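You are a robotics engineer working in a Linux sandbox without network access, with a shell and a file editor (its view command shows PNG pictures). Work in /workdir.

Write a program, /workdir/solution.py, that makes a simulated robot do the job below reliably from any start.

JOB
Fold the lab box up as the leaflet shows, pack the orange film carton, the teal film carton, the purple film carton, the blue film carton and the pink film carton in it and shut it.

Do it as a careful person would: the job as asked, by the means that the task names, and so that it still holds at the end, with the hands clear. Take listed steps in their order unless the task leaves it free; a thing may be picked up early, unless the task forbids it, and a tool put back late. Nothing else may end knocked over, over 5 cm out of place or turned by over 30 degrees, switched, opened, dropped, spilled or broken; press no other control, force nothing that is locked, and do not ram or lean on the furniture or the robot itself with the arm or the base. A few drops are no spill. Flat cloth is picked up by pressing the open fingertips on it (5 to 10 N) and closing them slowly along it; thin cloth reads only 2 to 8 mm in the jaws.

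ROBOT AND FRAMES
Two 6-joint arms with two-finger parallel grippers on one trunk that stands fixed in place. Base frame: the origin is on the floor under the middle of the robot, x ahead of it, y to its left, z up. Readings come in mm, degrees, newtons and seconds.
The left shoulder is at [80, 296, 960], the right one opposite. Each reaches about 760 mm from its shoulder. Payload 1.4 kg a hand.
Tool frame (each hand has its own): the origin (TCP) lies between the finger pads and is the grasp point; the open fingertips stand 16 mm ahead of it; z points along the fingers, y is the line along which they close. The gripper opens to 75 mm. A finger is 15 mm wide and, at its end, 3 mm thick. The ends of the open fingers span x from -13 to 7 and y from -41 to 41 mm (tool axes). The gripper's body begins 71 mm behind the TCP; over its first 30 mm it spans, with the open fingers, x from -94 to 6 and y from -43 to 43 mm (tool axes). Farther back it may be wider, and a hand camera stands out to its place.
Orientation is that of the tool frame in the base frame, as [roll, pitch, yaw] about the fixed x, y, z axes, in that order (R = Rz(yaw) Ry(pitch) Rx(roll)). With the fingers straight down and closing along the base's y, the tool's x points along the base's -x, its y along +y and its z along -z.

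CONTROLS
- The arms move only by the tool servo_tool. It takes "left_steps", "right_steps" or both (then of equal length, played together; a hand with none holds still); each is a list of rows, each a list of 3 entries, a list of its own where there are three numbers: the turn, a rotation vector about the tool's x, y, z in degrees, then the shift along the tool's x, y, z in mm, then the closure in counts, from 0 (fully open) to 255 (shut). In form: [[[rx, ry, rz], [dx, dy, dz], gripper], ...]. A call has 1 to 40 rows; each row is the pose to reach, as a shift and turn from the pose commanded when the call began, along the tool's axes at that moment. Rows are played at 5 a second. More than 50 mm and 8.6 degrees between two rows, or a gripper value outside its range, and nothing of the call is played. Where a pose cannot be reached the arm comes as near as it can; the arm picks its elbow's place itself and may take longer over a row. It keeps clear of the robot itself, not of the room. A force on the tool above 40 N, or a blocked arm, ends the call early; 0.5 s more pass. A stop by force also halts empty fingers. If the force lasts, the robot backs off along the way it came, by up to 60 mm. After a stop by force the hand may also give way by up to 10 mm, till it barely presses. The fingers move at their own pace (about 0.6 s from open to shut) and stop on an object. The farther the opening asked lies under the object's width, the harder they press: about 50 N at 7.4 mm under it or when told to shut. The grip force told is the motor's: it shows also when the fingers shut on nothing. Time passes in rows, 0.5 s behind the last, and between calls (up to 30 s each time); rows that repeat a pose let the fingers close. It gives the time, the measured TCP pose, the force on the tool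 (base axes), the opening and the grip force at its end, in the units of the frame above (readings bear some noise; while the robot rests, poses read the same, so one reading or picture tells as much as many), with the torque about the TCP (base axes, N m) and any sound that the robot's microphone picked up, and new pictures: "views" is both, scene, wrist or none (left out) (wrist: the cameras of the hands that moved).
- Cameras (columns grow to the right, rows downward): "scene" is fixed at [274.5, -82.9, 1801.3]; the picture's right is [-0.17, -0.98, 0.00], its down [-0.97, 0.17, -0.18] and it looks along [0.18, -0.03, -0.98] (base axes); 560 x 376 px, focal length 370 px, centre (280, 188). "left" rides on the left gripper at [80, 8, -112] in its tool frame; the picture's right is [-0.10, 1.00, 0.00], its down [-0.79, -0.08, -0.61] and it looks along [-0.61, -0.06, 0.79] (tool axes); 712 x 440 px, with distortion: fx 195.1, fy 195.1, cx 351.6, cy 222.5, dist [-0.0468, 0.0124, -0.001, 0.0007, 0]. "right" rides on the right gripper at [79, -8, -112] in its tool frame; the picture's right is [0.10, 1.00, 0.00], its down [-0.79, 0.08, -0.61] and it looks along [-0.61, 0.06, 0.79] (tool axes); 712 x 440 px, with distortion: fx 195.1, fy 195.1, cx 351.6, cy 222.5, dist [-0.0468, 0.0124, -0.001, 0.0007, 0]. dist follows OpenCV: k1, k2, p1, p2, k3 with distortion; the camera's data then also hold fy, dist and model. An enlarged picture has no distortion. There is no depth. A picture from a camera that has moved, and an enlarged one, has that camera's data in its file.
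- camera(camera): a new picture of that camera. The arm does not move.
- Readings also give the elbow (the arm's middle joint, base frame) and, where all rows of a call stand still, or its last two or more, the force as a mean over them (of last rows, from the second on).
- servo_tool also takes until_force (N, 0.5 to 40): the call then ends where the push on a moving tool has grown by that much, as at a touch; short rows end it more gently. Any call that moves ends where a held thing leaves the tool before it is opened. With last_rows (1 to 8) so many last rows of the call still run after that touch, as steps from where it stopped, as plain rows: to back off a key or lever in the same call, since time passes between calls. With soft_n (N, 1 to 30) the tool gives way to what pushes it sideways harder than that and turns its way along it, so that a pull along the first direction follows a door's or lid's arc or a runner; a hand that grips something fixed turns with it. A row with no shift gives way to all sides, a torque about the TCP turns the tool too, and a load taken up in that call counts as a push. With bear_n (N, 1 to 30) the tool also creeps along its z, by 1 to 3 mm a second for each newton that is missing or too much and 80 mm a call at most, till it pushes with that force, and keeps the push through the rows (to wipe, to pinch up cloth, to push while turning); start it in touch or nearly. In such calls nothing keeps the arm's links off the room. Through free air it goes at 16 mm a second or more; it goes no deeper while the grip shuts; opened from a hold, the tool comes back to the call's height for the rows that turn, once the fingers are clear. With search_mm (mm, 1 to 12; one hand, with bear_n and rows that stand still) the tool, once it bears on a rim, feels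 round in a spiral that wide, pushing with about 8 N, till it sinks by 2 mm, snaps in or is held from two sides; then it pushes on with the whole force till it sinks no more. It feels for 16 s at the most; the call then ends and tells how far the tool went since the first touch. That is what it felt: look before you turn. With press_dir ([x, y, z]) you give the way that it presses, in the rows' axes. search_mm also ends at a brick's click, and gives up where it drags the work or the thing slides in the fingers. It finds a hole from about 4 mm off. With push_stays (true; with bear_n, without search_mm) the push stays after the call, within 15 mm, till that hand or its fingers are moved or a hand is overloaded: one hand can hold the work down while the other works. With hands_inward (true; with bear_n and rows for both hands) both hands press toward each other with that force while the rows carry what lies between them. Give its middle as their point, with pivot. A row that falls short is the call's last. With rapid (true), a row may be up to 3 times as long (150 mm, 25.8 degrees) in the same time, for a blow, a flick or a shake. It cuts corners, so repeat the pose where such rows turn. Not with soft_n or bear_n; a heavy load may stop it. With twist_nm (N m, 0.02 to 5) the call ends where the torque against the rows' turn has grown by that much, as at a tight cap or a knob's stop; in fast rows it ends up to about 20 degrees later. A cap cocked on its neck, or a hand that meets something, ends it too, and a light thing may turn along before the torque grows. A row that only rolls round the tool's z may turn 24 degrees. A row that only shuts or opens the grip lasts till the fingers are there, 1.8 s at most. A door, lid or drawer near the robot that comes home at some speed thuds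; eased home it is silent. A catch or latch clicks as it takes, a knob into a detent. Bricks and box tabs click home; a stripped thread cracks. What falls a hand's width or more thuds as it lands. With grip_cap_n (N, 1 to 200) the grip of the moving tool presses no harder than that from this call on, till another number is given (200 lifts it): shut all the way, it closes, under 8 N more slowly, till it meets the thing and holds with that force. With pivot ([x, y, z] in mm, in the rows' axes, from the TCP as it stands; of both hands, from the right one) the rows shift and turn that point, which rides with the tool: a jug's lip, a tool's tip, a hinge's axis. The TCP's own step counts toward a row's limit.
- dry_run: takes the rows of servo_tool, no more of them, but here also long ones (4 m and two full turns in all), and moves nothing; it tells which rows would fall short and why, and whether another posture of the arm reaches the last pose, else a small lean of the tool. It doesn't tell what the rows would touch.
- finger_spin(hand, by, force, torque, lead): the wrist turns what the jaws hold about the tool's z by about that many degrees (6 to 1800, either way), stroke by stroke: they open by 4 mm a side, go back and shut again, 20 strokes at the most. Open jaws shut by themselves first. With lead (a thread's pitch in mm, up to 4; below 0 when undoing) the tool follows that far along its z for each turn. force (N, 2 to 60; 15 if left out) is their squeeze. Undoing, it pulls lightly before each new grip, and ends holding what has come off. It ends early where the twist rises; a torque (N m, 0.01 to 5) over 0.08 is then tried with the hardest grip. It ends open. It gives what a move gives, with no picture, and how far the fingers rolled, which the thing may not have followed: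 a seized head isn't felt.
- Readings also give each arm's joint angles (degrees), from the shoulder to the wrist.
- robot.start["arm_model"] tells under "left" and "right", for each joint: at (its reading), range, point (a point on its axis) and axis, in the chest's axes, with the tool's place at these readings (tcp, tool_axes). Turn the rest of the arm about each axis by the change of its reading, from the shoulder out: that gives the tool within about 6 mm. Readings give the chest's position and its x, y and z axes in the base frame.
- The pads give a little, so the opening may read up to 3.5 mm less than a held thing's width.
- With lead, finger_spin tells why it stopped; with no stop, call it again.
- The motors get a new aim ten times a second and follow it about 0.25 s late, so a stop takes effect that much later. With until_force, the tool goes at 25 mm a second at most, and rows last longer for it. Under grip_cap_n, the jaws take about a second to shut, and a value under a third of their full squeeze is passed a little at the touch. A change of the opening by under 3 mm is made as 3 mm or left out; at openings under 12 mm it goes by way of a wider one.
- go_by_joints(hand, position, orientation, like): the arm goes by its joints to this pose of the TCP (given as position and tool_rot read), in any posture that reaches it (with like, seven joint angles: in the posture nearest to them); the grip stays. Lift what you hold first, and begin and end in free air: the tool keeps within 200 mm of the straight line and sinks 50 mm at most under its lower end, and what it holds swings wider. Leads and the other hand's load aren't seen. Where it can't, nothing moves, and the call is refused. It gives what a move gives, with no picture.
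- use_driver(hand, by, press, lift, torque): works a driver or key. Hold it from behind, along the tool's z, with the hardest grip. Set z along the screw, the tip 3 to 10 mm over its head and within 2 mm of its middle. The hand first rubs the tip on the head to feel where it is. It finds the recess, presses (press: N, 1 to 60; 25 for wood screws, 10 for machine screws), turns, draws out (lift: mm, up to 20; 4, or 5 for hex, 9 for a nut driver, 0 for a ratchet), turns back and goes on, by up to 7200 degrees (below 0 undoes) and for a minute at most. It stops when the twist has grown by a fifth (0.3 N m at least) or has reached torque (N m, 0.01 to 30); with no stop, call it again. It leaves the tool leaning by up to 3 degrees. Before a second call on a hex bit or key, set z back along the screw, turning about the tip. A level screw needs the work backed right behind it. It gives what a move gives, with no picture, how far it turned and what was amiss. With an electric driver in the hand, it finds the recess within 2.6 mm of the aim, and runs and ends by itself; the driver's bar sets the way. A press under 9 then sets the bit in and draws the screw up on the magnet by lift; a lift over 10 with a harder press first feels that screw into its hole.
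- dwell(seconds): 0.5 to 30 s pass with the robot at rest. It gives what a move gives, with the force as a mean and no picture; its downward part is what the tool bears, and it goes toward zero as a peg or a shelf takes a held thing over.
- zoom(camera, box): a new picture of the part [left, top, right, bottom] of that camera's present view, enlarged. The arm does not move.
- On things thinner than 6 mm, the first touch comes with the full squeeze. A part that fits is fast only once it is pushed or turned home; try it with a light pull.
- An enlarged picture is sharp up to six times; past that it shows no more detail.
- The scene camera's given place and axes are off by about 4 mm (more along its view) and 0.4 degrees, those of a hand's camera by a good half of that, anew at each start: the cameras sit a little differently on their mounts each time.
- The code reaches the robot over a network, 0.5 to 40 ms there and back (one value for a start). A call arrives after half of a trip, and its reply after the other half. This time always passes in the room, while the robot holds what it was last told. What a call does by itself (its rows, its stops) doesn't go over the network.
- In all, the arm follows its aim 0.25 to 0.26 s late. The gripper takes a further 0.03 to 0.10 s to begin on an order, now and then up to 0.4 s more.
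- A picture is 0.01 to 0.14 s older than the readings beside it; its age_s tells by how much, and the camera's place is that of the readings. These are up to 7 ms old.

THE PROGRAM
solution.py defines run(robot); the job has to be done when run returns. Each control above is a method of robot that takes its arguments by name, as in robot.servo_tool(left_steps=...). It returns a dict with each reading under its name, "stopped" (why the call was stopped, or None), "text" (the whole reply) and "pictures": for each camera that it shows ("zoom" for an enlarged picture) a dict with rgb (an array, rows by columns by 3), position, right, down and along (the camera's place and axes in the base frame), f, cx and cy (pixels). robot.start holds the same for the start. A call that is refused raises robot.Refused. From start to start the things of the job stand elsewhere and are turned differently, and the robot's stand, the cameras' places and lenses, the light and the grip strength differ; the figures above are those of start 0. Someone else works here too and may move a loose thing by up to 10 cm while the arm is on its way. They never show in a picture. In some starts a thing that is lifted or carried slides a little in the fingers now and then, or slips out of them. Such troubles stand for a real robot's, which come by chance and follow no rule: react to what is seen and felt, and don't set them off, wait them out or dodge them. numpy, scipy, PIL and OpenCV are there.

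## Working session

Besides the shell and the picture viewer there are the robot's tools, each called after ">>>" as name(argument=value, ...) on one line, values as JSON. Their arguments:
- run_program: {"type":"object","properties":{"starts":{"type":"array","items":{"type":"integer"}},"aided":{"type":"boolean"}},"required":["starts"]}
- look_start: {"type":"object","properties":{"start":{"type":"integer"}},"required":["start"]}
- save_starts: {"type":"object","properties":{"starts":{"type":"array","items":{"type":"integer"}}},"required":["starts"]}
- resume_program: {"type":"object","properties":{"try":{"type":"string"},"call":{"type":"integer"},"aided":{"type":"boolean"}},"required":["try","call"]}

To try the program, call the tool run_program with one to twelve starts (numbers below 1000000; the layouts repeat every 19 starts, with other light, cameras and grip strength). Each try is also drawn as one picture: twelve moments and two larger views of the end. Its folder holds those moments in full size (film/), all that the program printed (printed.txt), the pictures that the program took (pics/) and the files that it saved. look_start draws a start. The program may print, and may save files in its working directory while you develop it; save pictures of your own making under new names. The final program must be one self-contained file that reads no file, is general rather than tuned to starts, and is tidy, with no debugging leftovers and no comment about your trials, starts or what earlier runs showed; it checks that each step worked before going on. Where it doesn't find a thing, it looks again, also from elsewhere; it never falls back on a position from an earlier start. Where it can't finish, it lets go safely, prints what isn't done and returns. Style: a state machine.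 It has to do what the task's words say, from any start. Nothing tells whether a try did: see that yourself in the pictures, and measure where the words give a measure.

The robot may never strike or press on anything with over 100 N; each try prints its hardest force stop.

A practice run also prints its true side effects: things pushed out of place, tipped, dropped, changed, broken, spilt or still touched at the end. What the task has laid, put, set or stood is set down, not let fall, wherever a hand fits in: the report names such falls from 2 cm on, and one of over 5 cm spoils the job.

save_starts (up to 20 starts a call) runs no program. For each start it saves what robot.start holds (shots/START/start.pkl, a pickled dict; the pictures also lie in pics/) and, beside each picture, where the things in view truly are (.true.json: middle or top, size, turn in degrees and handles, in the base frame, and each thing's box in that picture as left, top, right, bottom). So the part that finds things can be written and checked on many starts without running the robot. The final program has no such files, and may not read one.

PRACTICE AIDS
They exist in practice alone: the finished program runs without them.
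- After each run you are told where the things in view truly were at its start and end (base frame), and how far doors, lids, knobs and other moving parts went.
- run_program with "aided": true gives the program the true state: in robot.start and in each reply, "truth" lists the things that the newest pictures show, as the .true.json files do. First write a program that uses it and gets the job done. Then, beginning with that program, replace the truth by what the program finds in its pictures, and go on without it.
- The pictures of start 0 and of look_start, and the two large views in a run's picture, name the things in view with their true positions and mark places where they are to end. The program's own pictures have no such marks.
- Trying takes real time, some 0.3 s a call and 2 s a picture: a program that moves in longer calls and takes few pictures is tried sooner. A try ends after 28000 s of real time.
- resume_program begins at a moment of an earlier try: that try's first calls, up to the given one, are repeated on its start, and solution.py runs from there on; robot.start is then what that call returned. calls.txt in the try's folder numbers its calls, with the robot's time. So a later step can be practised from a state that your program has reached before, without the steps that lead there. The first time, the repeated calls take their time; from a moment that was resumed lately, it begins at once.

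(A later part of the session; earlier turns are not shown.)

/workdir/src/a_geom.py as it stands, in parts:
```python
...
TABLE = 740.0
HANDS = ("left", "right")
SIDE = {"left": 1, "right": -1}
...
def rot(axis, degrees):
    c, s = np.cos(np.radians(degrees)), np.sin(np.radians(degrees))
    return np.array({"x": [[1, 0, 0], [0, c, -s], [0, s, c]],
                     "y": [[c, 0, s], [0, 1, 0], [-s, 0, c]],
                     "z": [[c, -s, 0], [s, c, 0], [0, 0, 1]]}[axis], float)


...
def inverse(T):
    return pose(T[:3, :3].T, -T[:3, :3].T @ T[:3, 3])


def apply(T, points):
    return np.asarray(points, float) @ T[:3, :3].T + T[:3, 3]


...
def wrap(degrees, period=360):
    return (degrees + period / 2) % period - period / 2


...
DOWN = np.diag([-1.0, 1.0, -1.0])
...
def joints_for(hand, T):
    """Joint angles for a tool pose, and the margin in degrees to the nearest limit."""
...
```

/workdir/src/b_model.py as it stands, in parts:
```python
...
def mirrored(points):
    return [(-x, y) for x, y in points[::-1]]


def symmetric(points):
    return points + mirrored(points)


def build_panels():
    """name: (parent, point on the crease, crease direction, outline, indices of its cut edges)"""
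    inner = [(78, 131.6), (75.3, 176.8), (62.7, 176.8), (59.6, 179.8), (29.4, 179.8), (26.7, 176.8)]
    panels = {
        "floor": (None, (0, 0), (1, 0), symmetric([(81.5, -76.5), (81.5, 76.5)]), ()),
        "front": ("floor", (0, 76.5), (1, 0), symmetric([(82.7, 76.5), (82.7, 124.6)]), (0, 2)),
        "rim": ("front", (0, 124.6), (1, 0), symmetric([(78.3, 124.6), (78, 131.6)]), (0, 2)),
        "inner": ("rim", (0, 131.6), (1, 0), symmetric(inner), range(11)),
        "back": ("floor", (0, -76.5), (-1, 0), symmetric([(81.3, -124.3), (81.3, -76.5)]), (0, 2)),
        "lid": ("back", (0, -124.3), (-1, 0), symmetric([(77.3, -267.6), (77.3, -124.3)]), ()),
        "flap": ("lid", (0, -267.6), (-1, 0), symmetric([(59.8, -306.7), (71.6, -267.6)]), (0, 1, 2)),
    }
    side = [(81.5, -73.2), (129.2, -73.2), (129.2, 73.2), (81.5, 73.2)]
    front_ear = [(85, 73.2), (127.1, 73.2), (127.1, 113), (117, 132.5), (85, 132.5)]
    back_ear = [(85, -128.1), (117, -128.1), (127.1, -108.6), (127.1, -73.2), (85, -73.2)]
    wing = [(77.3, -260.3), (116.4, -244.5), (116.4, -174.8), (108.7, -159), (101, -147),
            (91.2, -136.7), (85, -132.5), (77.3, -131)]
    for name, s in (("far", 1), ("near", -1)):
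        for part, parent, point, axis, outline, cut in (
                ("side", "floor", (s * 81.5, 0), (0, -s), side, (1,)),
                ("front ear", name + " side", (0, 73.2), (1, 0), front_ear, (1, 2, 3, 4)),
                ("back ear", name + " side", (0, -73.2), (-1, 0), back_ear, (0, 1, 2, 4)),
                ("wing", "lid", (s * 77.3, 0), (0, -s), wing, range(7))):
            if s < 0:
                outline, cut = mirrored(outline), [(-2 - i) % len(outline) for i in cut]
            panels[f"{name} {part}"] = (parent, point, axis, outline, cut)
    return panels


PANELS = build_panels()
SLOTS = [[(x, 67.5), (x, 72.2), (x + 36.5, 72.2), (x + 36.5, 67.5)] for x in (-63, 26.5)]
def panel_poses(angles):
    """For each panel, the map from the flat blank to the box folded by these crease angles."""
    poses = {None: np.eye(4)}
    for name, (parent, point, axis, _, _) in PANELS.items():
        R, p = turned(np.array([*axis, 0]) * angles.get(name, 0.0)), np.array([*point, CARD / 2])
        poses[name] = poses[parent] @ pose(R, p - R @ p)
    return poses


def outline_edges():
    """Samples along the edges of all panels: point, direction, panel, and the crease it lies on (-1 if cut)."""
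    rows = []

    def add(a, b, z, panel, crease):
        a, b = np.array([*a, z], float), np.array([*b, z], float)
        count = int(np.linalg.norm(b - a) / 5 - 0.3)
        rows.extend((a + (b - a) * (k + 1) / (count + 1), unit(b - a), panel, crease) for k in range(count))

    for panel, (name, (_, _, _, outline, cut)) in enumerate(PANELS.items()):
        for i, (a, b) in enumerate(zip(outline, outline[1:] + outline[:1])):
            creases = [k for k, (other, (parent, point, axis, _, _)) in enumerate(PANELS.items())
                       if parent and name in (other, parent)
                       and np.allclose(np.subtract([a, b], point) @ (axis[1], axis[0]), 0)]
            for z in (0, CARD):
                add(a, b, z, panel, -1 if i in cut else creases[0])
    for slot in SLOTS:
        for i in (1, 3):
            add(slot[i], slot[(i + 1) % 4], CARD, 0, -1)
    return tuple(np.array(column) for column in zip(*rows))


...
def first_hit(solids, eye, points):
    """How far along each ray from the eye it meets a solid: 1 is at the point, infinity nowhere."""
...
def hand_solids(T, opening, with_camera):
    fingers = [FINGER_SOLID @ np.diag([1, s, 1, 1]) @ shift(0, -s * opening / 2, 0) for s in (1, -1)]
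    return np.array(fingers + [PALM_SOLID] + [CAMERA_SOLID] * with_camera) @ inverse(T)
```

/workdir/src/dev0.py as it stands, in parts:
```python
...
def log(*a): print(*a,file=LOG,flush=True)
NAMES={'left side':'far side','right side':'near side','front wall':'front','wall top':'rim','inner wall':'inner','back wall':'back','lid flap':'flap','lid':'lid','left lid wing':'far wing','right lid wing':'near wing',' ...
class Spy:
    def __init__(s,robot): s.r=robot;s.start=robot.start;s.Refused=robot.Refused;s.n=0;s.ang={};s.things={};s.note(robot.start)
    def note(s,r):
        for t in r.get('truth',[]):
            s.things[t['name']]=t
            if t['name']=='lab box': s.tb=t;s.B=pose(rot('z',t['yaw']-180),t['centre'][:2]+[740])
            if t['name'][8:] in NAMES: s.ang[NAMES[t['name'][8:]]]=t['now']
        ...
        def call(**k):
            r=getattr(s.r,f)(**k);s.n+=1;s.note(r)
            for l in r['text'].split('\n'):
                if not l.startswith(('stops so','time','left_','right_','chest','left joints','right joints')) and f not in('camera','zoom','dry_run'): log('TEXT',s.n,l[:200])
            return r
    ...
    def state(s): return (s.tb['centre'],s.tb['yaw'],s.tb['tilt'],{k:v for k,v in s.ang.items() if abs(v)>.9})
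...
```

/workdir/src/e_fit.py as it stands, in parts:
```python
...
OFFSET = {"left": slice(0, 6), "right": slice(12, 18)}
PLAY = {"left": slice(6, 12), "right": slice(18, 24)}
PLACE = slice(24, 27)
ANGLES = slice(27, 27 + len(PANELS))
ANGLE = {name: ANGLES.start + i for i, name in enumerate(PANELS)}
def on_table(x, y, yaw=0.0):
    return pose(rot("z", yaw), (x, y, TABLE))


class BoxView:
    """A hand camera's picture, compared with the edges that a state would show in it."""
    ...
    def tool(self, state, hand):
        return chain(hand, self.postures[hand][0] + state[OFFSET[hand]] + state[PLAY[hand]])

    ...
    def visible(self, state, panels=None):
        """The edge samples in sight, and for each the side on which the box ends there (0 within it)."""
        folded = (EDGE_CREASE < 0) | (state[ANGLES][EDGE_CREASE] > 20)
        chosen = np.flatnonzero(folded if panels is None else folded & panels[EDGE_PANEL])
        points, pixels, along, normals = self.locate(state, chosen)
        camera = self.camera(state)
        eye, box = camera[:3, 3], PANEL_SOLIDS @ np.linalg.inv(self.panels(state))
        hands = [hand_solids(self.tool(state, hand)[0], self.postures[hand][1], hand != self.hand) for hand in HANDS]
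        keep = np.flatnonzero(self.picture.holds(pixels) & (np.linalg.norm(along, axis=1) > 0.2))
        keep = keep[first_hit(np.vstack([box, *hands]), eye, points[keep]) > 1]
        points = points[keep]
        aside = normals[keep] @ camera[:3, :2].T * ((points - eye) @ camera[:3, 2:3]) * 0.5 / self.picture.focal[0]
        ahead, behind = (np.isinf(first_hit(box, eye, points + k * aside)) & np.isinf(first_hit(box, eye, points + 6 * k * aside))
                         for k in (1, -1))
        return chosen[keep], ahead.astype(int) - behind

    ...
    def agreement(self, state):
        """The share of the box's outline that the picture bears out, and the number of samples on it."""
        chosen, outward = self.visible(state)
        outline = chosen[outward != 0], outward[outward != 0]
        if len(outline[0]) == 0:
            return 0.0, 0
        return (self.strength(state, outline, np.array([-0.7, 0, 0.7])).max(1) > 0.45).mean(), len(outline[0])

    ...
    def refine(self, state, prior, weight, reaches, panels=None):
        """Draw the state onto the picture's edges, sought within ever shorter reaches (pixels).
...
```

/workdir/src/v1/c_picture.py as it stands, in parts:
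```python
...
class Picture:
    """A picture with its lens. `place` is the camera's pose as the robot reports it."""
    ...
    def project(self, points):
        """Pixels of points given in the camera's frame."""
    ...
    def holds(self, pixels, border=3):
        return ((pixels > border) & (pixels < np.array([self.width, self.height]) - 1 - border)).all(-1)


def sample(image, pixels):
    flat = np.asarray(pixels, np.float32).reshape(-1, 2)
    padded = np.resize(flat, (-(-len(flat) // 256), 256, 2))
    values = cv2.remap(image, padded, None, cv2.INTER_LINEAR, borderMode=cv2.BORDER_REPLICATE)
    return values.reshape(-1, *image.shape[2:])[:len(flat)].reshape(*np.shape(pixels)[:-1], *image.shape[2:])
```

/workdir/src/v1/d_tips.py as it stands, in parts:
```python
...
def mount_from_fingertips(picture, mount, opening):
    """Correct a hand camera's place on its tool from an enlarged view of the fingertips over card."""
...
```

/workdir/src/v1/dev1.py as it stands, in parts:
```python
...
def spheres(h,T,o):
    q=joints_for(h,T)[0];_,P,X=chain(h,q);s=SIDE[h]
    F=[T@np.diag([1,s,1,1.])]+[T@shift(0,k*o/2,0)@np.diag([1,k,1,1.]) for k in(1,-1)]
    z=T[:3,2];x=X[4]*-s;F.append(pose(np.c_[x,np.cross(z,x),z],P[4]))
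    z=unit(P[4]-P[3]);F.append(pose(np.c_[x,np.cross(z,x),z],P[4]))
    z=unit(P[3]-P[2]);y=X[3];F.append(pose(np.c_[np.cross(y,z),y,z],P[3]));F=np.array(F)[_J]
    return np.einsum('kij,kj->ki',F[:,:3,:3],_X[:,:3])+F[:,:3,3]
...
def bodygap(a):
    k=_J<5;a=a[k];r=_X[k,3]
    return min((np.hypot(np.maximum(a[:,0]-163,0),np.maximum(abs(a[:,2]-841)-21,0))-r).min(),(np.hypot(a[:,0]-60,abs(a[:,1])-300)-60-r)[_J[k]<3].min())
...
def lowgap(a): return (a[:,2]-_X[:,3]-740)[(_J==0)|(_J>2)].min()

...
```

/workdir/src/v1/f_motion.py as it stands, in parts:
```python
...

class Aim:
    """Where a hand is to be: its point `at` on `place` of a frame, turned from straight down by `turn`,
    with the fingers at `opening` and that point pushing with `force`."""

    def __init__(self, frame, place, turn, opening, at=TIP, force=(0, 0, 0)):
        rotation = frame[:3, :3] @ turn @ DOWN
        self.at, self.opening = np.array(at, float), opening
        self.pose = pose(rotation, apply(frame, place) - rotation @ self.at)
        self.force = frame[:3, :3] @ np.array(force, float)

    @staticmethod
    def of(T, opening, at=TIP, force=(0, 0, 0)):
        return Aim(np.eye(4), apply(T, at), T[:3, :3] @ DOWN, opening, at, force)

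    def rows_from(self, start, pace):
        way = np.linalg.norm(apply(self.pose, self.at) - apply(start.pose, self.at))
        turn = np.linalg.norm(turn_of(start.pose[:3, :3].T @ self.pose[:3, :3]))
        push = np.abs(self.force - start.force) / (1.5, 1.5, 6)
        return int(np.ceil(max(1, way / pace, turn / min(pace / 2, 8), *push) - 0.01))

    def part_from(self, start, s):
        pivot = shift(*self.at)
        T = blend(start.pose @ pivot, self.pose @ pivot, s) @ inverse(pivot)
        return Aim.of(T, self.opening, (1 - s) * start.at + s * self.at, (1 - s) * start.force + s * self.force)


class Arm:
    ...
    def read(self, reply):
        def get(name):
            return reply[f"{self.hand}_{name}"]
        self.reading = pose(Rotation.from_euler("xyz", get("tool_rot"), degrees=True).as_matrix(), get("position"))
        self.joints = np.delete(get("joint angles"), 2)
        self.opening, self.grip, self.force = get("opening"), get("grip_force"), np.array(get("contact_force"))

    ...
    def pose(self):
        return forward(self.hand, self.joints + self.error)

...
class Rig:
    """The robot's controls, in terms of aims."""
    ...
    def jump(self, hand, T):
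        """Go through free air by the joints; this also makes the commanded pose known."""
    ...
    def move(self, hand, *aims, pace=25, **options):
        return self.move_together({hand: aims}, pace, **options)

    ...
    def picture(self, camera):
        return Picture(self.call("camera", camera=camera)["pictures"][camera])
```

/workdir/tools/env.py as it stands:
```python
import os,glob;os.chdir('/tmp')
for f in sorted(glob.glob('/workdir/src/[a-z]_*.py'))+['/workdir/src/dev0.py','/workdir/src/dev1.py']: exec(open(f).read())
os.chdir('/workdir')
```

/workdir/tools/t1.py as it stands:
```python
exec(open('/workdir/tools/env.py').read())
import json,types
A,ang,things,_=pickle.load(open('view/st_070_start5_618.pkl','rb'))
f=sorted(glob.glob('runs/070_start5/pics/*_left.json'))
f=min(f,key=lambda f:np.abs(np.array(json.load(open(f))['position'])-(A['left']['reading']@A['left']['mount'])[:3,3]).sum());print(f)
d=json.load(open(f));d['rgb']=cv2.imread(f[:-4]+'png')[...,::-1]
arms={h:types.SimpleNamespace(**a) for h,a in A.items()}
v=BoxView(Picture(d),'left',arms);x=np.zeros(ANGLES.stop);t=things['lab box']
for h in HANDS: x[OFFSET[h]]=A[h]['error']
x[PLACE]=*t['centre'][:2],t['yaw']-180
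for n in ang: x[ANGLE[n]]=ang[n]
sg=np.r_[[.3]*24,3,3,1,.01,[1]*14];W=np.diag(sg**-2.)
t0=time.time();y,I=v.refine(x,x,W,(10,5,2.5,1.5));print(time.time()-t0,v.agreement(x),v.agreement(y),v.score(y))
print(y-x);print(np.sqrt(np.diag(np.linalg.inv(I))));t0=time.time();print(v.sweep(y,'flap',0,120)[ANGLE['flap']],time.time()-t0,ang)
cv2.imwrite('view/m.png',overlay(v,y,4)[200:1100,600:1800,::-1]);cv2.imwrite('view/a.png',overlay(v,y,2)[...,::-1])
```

```bash
cd /workdir && ls src/v1 src/old; sed -n '/^def fit_blank/,$p' src/v1/dev0.py; cat tools/mont.py; python3 -c "
import json;d=json.load(open('shots/5/pics/000_scene.true.json'));
for t in (d if isinstance(d,list) else d['things']): print(json.dumps(t)[:230])" | head -30
```

```text
src/old:
dev0.py
dev1.py
e1.py
e10.py
e11.py
e12.py
e13.py
e14.py
e15.py
e16.py
e1_v1.py
e2.py
e3.py
e4.py
e5.py
e6.py
e7.py
e8.py
e9.py
k_fold_v1.py
lib0.py

src/v1:
a_geom.py
b_model.py
b_tail.py
c_picture.py
d_tips.py
dev0.py
dev1.py
e1.py
e2.py
e3.py
e4.py
e5.py
e6.py
e7.py
e8.py
f_motion.py
k_fold.py
x1.py
def fit_blank(p,C,ranges=(30,20,12,6,3,3),keep=None):
    im=p.rgb;ch=card_score(p);fine=im[...,0]-im[...,2]*.8;P,N=(BP,BN) if keep is None else (BP[keep(BP)],BN[keep(BP)])
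    for rng in ranges:
        X=P.copy();X[:,2]=np.where(((C[:3,3]-P)*N).sum(1)>0,0,3)
        I=inverse(C);Xc=apply(I,X);u=p.project(Xc);t=unit(p.project(apply(I,X+np.cross(N,[0,0,.5])))-u+1e-9);n=np.c_[-t[:,1],t[:,0]];n*=np.sign(((p.project(apply(I,X+.5*N))-u)*n).sum(1))[:,None]
        ok=(Xc[:,2]>20)&p.holds(u)&unhid(u)
        s=np.arange(-rng-2,rng+2.1,.5);v=sample(ch if rng>4 else fine,u[:,None]+s[None,:,None]*n[:,None])
        g=v[:,:-4]-v[:,4:];k=np.clip(g.argmax(1),1,g.shape[1]-2);i=np.arange(len(k));a,b,c=g[i,k-1],g[i,k],g[i,k+1]
        d=s[2:-2][k]+.5*np.clip(.5*(a-c)/(a-2*b+c-1e-9),-1,1);ok&=b>(0.03 if rng>4 else 8)
        tg=u+d[:,None]*n
        f=lambda x:((p.project(apply(inverse(C@pose(turned(x[:3]),x[3:])),X[ok]))-tg[ok])*n[ok]).sum(1)
        o=least_squares(f,np.zeros(6),loss='cauchy',f_scale=max(.4,rng/8),max_nfev=8);C=C@pose(turned(o.x[:3]),o.x[3:])
    return C,ok.sum(),np.median(abs(o.fun))
def setup(robot):
    global S
    S=Spy(robot);rig=Rig(S)
    for h in HANDS: rig.jump(h,pose(DOWN,[300,300*SIDE[h],980]))
    S.peek((0,0,0))
    for h in HANDS:
        a=rig.arms[h];D=[];Ts=[S.B@pose(DOWN,[-20,0,80]),S.B@pose(DOWN,[-20,60*SIDE[h],180]),S.B@pose(rot('z',-70*SIDE[h])@DOWN,[60,60*SIDE[h],80])]
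        for k,T in enumerate(Ts):
            rig.move(h,Aim.of(T,75))
            if k==0: a.mount=mount_from_fingertips(Picture(rig.call('zoom',camera=h,box=[275,155,430,250])['pictures']['zoom']),a.mount,75)
            C,n,e=fit_blank(rig.picture(h),inverse(S.B)@a.pose@a.mount);D.append((a.joints,S.B@C@inverse(a.mount)))
        def res(x): return np.r_[np.concatenate([np.r_[forward(h,q+x)[:3,3]-U[:3,3],3*turn_of(forward(h,q+x)[:3,:3]@U[:3,:3].T)] for q,U in D]),x/3]
        o=least_squares(res,np.zeros(6));a.error=o.x;log('calib',h,o.x,o.fun.std());a.aim=Aim.of(a.pose,75)
        rig.move(h,Aim.of(pose(DOWN,[320,300*SIDE[h],920]),75))
    return rig
import sys
from PIL import Image, ImageDraw
def mont(files,out,cols=2,scale=1.0,label=True):
    ims=[Image.open(f).convert('RGB') for f in files]
    ims=[i.resize((int(i.width*scale),int(i.height*scale)),Image.LANCZOS) for i in ims]
    w=max(i.width for i in ims);h=max(i.height for i in ims)
    rows=(len(ims)+cols-1)//cols
    M=Image.new('RGB',(w*cols,h*rows))
    d=ImageDraw.Draw(M)
    for k,i in enumerate(ims):
        M.paste(i,((k%cols)*w,(k//cols)*h))
        if label: d.text(((k%cols)*w+3,(k//cols)*h+3),'/'.join(files[k].split('/')[-3:]),fill=(255,255,0))
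    M.save(out)
if __name__=='__main__':
    mont(sys.argv[4:],sys.argv[1],int(sys.argv[2]),float(sys.argv[3]))
{"name": "lab box", "centre": [328.0, 95.0, 741.0], "size": [163.0, 153.0, 3.0], "yaw": 176.0, "tilt": 0, "foot_top_z": [740.0, 743.0], "box": [198, 174, 275, 252]}
{"name": "orange film carton", "centre": [562.0, 38.0, 754.0], "size": [75.0, 28.0, 28.0], "yaw": 94.0, "tilt": 0, "foot_top_z": [740.0, 768.0], "box": [249, 106, 281, 123]}
{"name": "lab box inside", "top": [328.0, 93.0, 743.0], "size": [136.0, 116.0], "yaw": 176.0}
{"name": "teal film carton", "centre": [519.0, -58.0, 754.0], "size": [75.0, 28.0, 28.0], "yaw": 64.0, "tilt": 0, "foot_top_z": [740.0, 768.0], "box": [289, 119, 323, 146]}
{"name": "purple film carton", "centre": [525.0, 155.0, 754.0], "size": [75.0, 28.0, 28.0], "yaw": 114.0, "tilt": 0, "foot_top_z": [740.0, 768.0], "box": [213, 115, 233, 137]}
{"name": "blue film carton", "centre": [514.0, -151.0, 758.0], "size": [58.0, 37.0, 37.0], "yaw": -91.0, "tilt": 0, "foot_top_z": [740.0, 777.0], "box": [333, 124, 360, 145]}
{"name": "pink film carton", "centre": [354.0, -290.0, 758.0], "size": [58.0, 37.0, 37.0], "yaw": -5.0, "tilt": 0, "foot_top_z": [740.0, 777.0], "box": [402, 202, 420, 219]}
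{"name": "lab box front wall", "centre": [336.0, 196.0, 741.0], "moves": "turns", "axis": [1.0, -0.07, 0.0], "pivot": [334.0, 172.0, 741.0], "now": -0.0, "shut_open": [90.0, 0.0], "box": [176, 172, 208, 245]}
{"name": "lab box wall top", "centre": [338.0, 223.0, 741.0], "moves": "turns", "axis": [1.0, -0.07, 0.0], "pivot": [337.0, 219.0, 741.0], "now": -0.0, "shut_open": [90.0, 0.0], "box": [174, 174, 187, 242]}
{"name": "lab box inner wall", "centre": [340.0, 250.0, 741.0], "handles": [[341.0, 265.0, 741.0]], "moves": "turns", "axis": [1.0, -0.07, 0.0], "pivot": [338.0, 226.0, 741.0], "now": 0.0, "shut_open": [90.0, 0.0], "box": [154, 17
{"name": "lab box left front ear", "centre": [441.0, 190.0, 741.0], "handles": [[433.0, 213.0, 741.0]], "moves": "turns", "axis": [1.0, -0.07, 0.0], "pivot": [440.0, 160.0, 741.0], "now": -0.0, "shut_open": [90.0, 0.0], "box": [18
{"name": "lab box left side", "centre": [434.0, 87.0, 741.0], "moves": "turns", "axis": [-0.07, -1.0, 0.0], "pivot": [409.0, 89.0, 741.0], "now": -0.0, "shut_open": [90.0, 0.0], "box": [210, 155, 276, 181]}
{"name": "lab box right front ear", "centre": [230.0, 205.0, 741.0], "handles": [[236.0, 227.0, 741.0]], "moves": "turns", "axis": [1.0, -0.07, 0.0], "pivot": [228.0, 176.0, 741.0], "now": -0.0, "shut_open": [90.0, 0.0], "box": [1
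{"name": "lab box right side", "centre": [223.0, 103.0, 741.0], "moves": "turns", "axis": [0.07, 1.0, 0.0], "pivot": [247.0, 101.0, 741.0], "now": -0.0, "shut_open": [90.0, 0.0], "box": [196, 245, 266, 274]}
{"name": "lab box lid flap", "centre": [307.0, -191.0, 741.0], "handles": [[306.0, -204.0, 741.0]], "moves": "turns", "axis": [-1.0, 0.07, 0.0], "pivot": [309.0, -172.0, 741.0], "now": 0.0, "shut_open": [90.0, 0.0], "box": [354, 1
{"name": "lab box lid", "centre": [314.0, -101.0, 741.0], "moves": "turns", "axis": [-1.0, 0.07, 0.0], "pivot": [319.0, -29.0, 741.0], "now": 0.0, "shut_open": [90.0, 0.0], "box": [289, 184, 358, 259]}
```

View /workdir/start0/pics/000_scene.png

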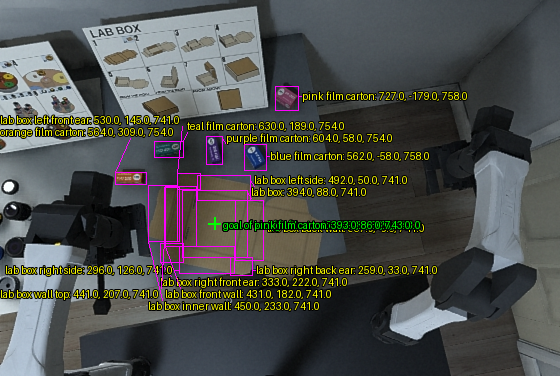

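```bash
cd /workdir && python3 - <<'E'
import re
s=open('src/b_model.py').read()
a=s.index('def build_panels');b=s.index('PANELS = build_panels()')
s=s[:a]+'''def build_panels():
    """name: (parent, point on the crease, crease direction, outline)"""
    inner = [(78, 131.6), (75.3, 176.8), (62.7, 176.8), (59.6, 179.8), (29.4, 179.8), (26.7, 176.8)]
    panels = {
        "floor": (None, (0, 0), (1, 0), symmetric([(81.5, -76.5), (81.5, 76.5)])),
        "front": ("floor", (0, 76.5), (1, 0), symmetric([(82.7, 76.5), (82.7, 124.6)])),
        "rim": ("front", (0, 124.6), (1, 0), symmetric([(78.3, 124.6), (78, 131.6)])),
        "inner": ("rim", (0, 131.6), (1, 0), symmetric(inner)),
        "back": ("floor", (0, -76.5), (-1, 0), symmetric([(81.3, -124.3), (81.3, -76.5)])),
        "lid": ("back", (0, -124.3), (-1, 0), symmetric([(77.3, -267.6), (77.3, -124.3)])),
        "flap": ("lid", (0, -267.6), (-1, 0), symmetric([(59.8, -306.7), (71.6, -267.6)])),
    }
    side = [(81.5, -73.2), (129.2, -73.2), (129.2, 73.2), (81.5, 73.2)]
    front_ear = [(85, 73.2), (127.1, 73.2), (127.1, 113), (117, 132.5), (85, 132.5)]
    back_ear = [(85, -128.1), (117, -128.1), (127.1, -108.6), (127.1, -73.2), (85, -73.2)]
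    wing = [(77.3, -260.3), (116.4, -244.5), (116.4, -174.8), (108.7, -159), (101, -147),
            (91.2, -136.7), (85, -132.5), (77.3, -131)]
    for name, s in (("far", 1), ("near", -1)):
        for part, parent, point, axis, outline in (
                ("side", "floor", (s * 81.5, 0), (0, -s), side),
                ("front ear", name + " side", (0, 73.2), (1, 0), front_ear),
                ("back ear", name + " side", (0, -73.2), (-1, 0), back_ear),
                ("wing", "lid", (s * 77.3, 0), (0, -s), wing)):
            panels[f"{name} {part}"] = (parent, point, axis, outline if s > 0 else mirrored(outline))
    return panels


'''+s[b:]
s=s.replace("(parent, point, axis, _, _)","(parent, point, axis, _)").replace("(_, _, _, outline, cut)","(_, _, _, outline)").replace("-1 if i in cut else creases[0]","creases[0] if creases else -1")
open('src/b_model.py','w').write(s)
E
python3 tools/t1.py; ./lg 059 | cut -c1-200; ls runs/070_start5/pics | tail -4
```

```text
runs/070_start5/pics/685_left.json
0.12683963775634766 (np.float64(0.9701492537313433), 134) (np.float64(1.0), 155) 266.03304802488736
[ 0.  -0.1 -0.   0.  -0.1  0.   0.  -0.1 -0.   0.  -0.1  0.   0.   0.   0.   0.   0.   0.   0.   0.   0.   0.   0.   0.  -0.5  0.3  0.4 -0.  -0.1  0.1  0.   0.2  0.2  0.1  0.   0.   0.   0.   1.1
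  0.   0.  -0.6]
[0.3 0.3 0.3 0.3 0.2 0.3 0.3 0.3 0.3 0.3 0.2 0.3 0.3 0.3 0.3 0.3 0.3 0.3 0.3 0.3 0.3 0.3 0.3 0.3 1.9 1.8 0.4 0.  0.7 1.  1.  0.6 0.7 1.  1.  1.  1.  1.  0.3 1.  1.  0.5]
68.0 0.4165785312652588 {'front': 89.4, 'rim': 93.7, 'inner': 85.4, 'far front ear': 89.6, 'far side': 89.8, 'near front ear': 89.6, 'near side': 89.8, 'flap': 61.6, 'lid': 66.4, 'near wing': 90.1, 'back': 90.5, 'near back ear': 91.3, 'far back ear': 90.0, 'far wing': 93.4}
== runs/059_start10
calib left [ 1.9 -2.7  3.7 -4.9  1.4 -1.5] 1.1441070959860402
calib right [ 0.2 -2.3  4.7 -4.5 -1.4  0. ] 1.2996028694570987
SAVED 20
4 (353.0, 98.0, 741.0, -29, 0) (328.0, 54.0, 742.0, -8, 0) (array([5.6, 1.3, 5.6]), array([-16.3,  -3.3,   4.8])) (array([-5.7, -0.6,  5.6]), array([10. , -7.7,  0.1]))
   (328.0, 54.0, 742.0, -8, 0)
4 (328.0, 54.0, 742.0, -8, 0) (325.0, 51.0, 742.0, -3, 0) (array([5.7, 0.6, 5. ]), array([-6.1,  0.4,  4.1])) (array([-5. , -0.8,  3.4]), array([ 7. , -2.7,  0.3]))
   (325.0, 51.0, 742.0, -3, 0)
2 (325.0, 51.0, 742.0, -3, 0) (339.0, 48.0, 742.0, -5, 0) (array([-5. ,  0.8,  4.2]), array([0.7, 1.8, 4.8])) (array([-5.3, -1.6,  1.5]), array([27. ,  8. ,  1.5]))
   (339.0, 48.0, 742.0, -5, 0)
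7 (339.0, 48.0, 742.0, -5, 0) (323.0, 88.0, 741.0, -1, 0) (array([ 5.1, -3.2,  9. ]), array([-4.1,  7.3,  3.9])) (array([-2.7, -5.8,  6.6]), array([-1.8, 12.1,  1.2]))
   (323.0, 88.0, 742.0, -1, 0)
== runs/059_start2
TIGHT 5 {'joint': -29}
TIGHT 8 {'joint': -31}
TIGHT 10 {'joint': -86}
calib left [-0.1 -2.7  7.1 -5.6  0.6  2.7] 1.2621879987147047
calib right [ 0.5  2.3 -3.4  3.4  3.   0.6] 1.1582529401455568
SAVED 20
4 (422.0, -67.0, 741.0, -13, 0) (335.0, 36.0, 741.0, -4, 0) (array([ 4.7, -2.4,  0.9]), array([-37.7,  21.8,  -4.1])) (array([2.3, 0.2, 1.5]), array([-10.8,  16.5,   1.8]))
   (335.0, 36.0, 742.0, -4, 0)
4 (335.0, 36.0, 742.0, -4, 0) (319.0, 50.0, 742.0, 1, 0) (array([ 3.4, -2.6,  2. ]), array([-10.6,   7.4,  -3.9])) (array([-3.1, -3.8,  4.5]), array([-3.5,  1.9,  1.4]))
   (319.0, 49.0, 742.0, 1, 0)
2 (319.0, 49.0, 742.0, 1, 0) (323.0, 50.0, 742.0, 1, 0) (array([-3.8,  1.2,  1.6]), array([35.5, -3.7,  0.2])) (array([-4.9, -0.9,  1.7]), array([28.2,  1.3,  1.1]))
   (322.0, 49.0, 742.0, 1, 0)
7 (322.0, 49.0, 742.0, 1, 0) (323.0, 96.0, 742.0, 2, 0) (array([ 3.9, -3.6,  2.9]), array([-4.3,  8.5, -4.8])) (array([-3.5, -4.6,  6.8]), array([-7.2,  2.8,  0.7]))
   (322.0, 94.0, 742.0, 2, 0)
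== runs/059_start9
calib left [ 1.3 -2.1  4.2 -5.1  0.8  1.8] 1.2674239572416217
calib right [ 0.6 -1.5  2.  -2.   0.8  3.4] 0.7596321263803981
SAVED 20
TIGHT 23 {'body': -14}
TEXT 23 right hand out of reach, approached as far as the arm can: row 2 (row 2: the arm would meet the robot's body; short by 11.0 mm and 1.0 degrees)
CRASH Trouble('a pose was out of reach') [('run', 625), ('drag', 119), ('move_together', 412), ('play', 620), ('play', 430)]
710_zoom.json
710_zoom.png
711_left.json
711_left.png
```

View /workdir/view/a.png

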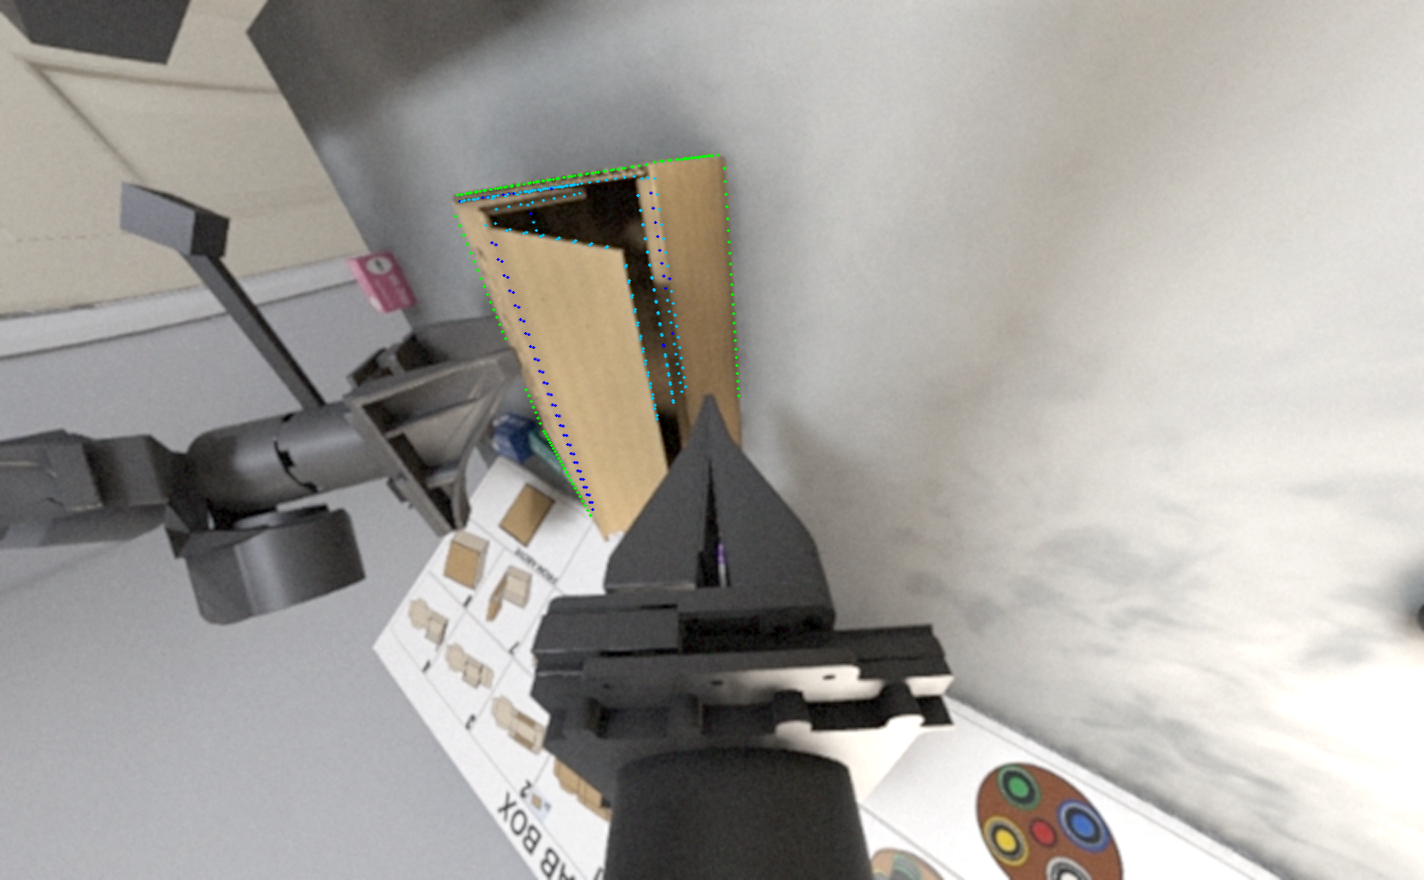

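```bash
cd /workdir && cat > src/g_sight.py <<'E'


# ---------------------------------------------------------------- keeping track of the box

PLAY_SPREAD = np.array([0.15, 0.15, 0.2, 0.4, 0.4, 0.4])


def find_blank(view, state):
    """x, y and yaw of the flat blank, from its warm colour in a top view of the table."""
    cell = 4.0
    x, y = np.meshgrid(np.arange(100, 720, cell), np.arange(-520, 560, cell))
    points, camera = np.dstack([x, y, np.full_like(x, TABLE)]), view.camera(state)
    pixels = view.picture.project(apply(inverse(camera), points))
    hidden = first_hit(view.hands(state), camera[:3, 3], points.reshape(-1, 3)).reshape(x.shape) < 1
    known = np.float32(view.picture.holds(pixels) & ~hidden)
    warmth = sample(view.features[..., 0].copy(), pixels)
    card = known * (np.clip((warmth - np.percentile(warmth[known > 0], 30)) / 0.12, 0, 1) - 0.5)
    found = []
    for yaw in range(-180, 180, 4):
        shape = np.zeros((181, 181), np.float32)
        for panel in PANELS.values():
            cv2.fillPoly(shape, [np.int32(np.round(panel[3] @ rot("z", yaw)[:2, :2].T / cell + 90))], 1)
        rim = cv2.dilate(shape, np.ones((13, 13))) - cv2.dilate(shape, np.ones((3, 3)))
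        match = cv2.filter2D(np.float32(card), -1, shape - 2 * rim, borderType=cv2.BORDER_CONSTANT)
        found.append((match.max(), x.flat[match.argmax()], y.flat[match.argmax()], yaw))
    return max(found)[1:]


class Sight:
    """What is known of the box and of the arms' errors: a Kalman filter on the hand cameras' pictures."""

    def __init__(self, rig):
        self.rig = rig
        self.state = np.zeros(ANGLES.stop)
        self.covariance = np.diag(np.r_[np.tile(np.r_[[4] * 6, PLAY_SPREAD], 2), 99, 99, 30, [0.05] * len(PANELS)] ** 2)
        self.postures = {hand: arm.joints for hand, arm in rig.arms.items()}

    @property
    def box(self):
        return on_table(*self.state[PLACE])

    @property
    def angles(self):
        return dict(zip(PANELS, self.state[ANGLES]))

    def doubt(self, part, spread):
        self.covariance[part, part] += np.diag(np.square(spread)) if isinstance(part, slice) else spread ** 2

    def expect(self, name, angle, spread=4.0):
        self.state[ANGLE[name]] = angle
        self.doubt(ANGLE[name], spread)

    def view(self, hand):
        """Take a picture. What was learnt about the play in another posture fades."""
        view = BoxView(self.rig.picture(hand), hand, self.rig.arms)
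        joints, play = self.rig.arms[hand].joints, PLAY[hand]
        kept = 0.85 * np.exp(-np.linalg.norm(joints - self.postures[hand]) / 60)
        self.postures[hand] = joints
        self.state[play] *= kept
        self.covariance[play] *= kept
        self.covariance[:, play] *= kept
        self.doubt(play, PLAY_SPREAD * np.sqrt(1 - kept ** 2))
        return view

    def accept(self, view, state, information):
        """Take a fit over if the picture bears it out."""
        share, count = view.agreement(state)
        if share < 0.7 or count < 25:
            return False
        self.state, self.covariance = state, np.linalg.inv(information)
        self.rig.arms[view.hand].error = state[OFFSET[view.hand]] + 0.6 * state[PLAY[view.hand]]
        return True

    def look_for_blank(self, view):
        """Fit the flat blank where it was; if it is not there, seek it all over the table."""
        for anywhere in (False, True):
            prior, covariance = self.state.copy(), self.covariance.copy()
            if anywhere:
                covariance[PLACE, PLACE] += np.diag([60.0, 60, 20]) ** 2
                prior[PLACE] = find_blank(view, prior)
            if self.accept(view, *view.refine(prior, prior, np.linalg.inv(covariance), (30, 18, 10, 5, 2.5, 1.5))):
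                return True
        return False
E
python3 - <<'E'
s=open('/workdir/src/e_fit.py').read()
s=s.replace('''    @staticmethod
    def panels(state):''','''    def hands(self, state):
        return np.vstack([hand_solids(self.tool(state, hand)[0], self.postures[hand][1], hand != self.hand)
                          for hand in HANDS])

    @staticmethod
    def panels(state):''')
s=s.replace('''        hands = [hand_solids(self.tool(state, hand)[0], self.postures[hand][1], hand != self.hand) for hand in HANDS]
''','').replace("np.vstack([box, *hands])","np.vstack([box, self.hands(state)])")
open('/workdir/src/e_fit.py','w').write(s)
s=open('/workdir/src/f_motion.py').read()
s=s.replace('''class Aim:''','''def tilt(hand, lean=0.0, yaw=0.0, pitch=0.0):
    """A turn from straight down, mirrored for the right hand. A lean points the fingers towards
    the other hand's side, a pitch points them ahead."""
    return rot("y", -pitch) @ rot("x", -lean * SIDE[hand]) @ rot("z", yaw * SIDE[hand])


class Aim:''')
open('/workdir/src/f_motion.py','w').write(s)
s=open('/workdir/src/dev0.py').read()
s+='''
_accept=Sight.accept
def accept(self,view,state,info):
    prior,cov=self.state.copy(),self.covariance.copy();ok=_accept(self,view,state,info);t=S.tb
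    import copy;p=copy.copy(view.picture);p.rgb=cv2.imencode('.png',p.rgb.astype(np.uint8))[1]
    pickle.dump(dict(p=p.__dict__,hand=view.hand,mount=view.mount,postures=view.postures,prior=prior,cov=cov,state=state,ang=dict(S.ang),seen=S.seen,things=S.things),open('look_%d.pkl'%S.n,'wb'))
    a,n=view.agreement(state);d=state[PLACE]-(*t['centre'][:2],wrap(t['yaw']-180))
    bad={k:'%.0f/%.0f'%(state[ANGLE[k]],S.ang[k]) for k in S.seen if abs(state[ANGLE[k]]-S.ang[k])>3}
    if VERB or bad or a<.85: log(' look',S.n,view.hand[0],'ok' if ok else 'NO','%.2f'%a,n,d,bad or '')
    return ok
Sight.accept=accept;VERB=1
def load_look(f):
    import types
    d=pickle.load(open(f,'rb'));p=Picture.__new__(Picture);vars(p).update(d['p']);p.rgb=np.float32(cv2.imdecode(p.rgb,1))
    return BoxView(p,d['hand'],{h:types.SimpleNamespace(joints=q,opening=o,mount=d['mount']) for h,(q,o) in d['postures'].items()}),d
'''
s=s.replace("    def note(s,r):\n","    def note(s,r):\n        if r.get('truth'): s.seen=[NAMES[t['name'][8:]] for t in r['truth'] if t['name'][8:] in NAMES]\n")
open('/workdir/src/dev0.py','w').write(s)
E
cat > src/s1.py <<'E'
def run(robot):
    global S
    S=Spy(robot);rig=Rig(S);sight=Sight(rig)
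    for h in HANDS: rig.jump(h,pose(DOWN,[300,300*SIDE[h],980]))
    for h in HANDS:
        s=SIDE[h];a=rig.arms[h];I=np.eye(4)
        rig.move(h,Aim(I,(340,100*s,1000),tilt(h,pitch=8),75));sight.look_for_blank(sight.view(h))
        rig.move(h,Aim(sight.box,(-30,100 if s>0 else -190,70),tilt(h),75))
        m=mount_from_fingertips(Picture(rig.call('zoom',camera=h,box=[275,155,430,250])['pictures']['zoom']),a.mount,75);log('mount',m is not None and m[:3,3]-a.mount[:3,3])
        if m is not None: a.mount=m
        sight.doubt(OFFSET[h],[1]*6);sight.look_for_blank(sight.view(h))
        for p,t in (((390,70,830),(0,-75,0)),((350,170,850),(40,0,0)),((340,110,860),(15,60,0)),((330,110,880),(0,-20,30)),((400,190,980),(0,0,25))):
            rig.move(h,Aim(I,np.multiply(p,(1,s,1)),tilt(h,*t),75));sight.look_for_blank(sight.view(h))
        log(h,sight.state[OFFSET[h]],np.sqrt(np.diag(sight.covariance))[PLACE])
        rig.move(h,Aim.of(pose(DOWN,[320,300*SIDE[h],940]),75))
    log(rig.reply['time_s'])
E
./mk s1; python3 - <<'E'
exec(open('/workdir/tools/env.py').read())
for p,t in (((340,100,1000),(0,0,8)),((390,70,830),(0,-75,0)),((350,170,850),(40,0,0)),((340,110,860),(15,60,0)),((330,110,880),(0,-20,30)),((400,190,980),(0,0,25))):
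    T=Aim(np.eye(4),p,tilt('left',*t),75).pose;a=spheres('left',T,75);print(joints_for('left',T),round(bodygap(a)),round(lowgap(a)))
E
```

```text
(array([33.8, 18.4, 74.1, 80.9, 94.4, 33.6]), np.float64(7.079853596874784)) 185 331
(array([ 38.6,  41.5,  78.7,  59.8,  90. , -36.4]), np.float64(28.216126337780906)) 164 156
(array([  2.2,  22.7, 114.7,  40.7,  50. ,   2.9]), np.float64(47.29971296050826)) 119 140
(array([ 19.4,  15.1, 115.7,  44.1,  75.9,  80. ]), np.float64(38.019301952667334)) 129 179
(array([ 43.7,   3.3, 123. ,  31. , 110.2,  19.6]), np.float64(52.03312077832139)) 87 205
(array([20. ,  4.4, 97.4, 54.5, 98.3, 18.2]), np.float64(33.52474294794999)) 152 313
```

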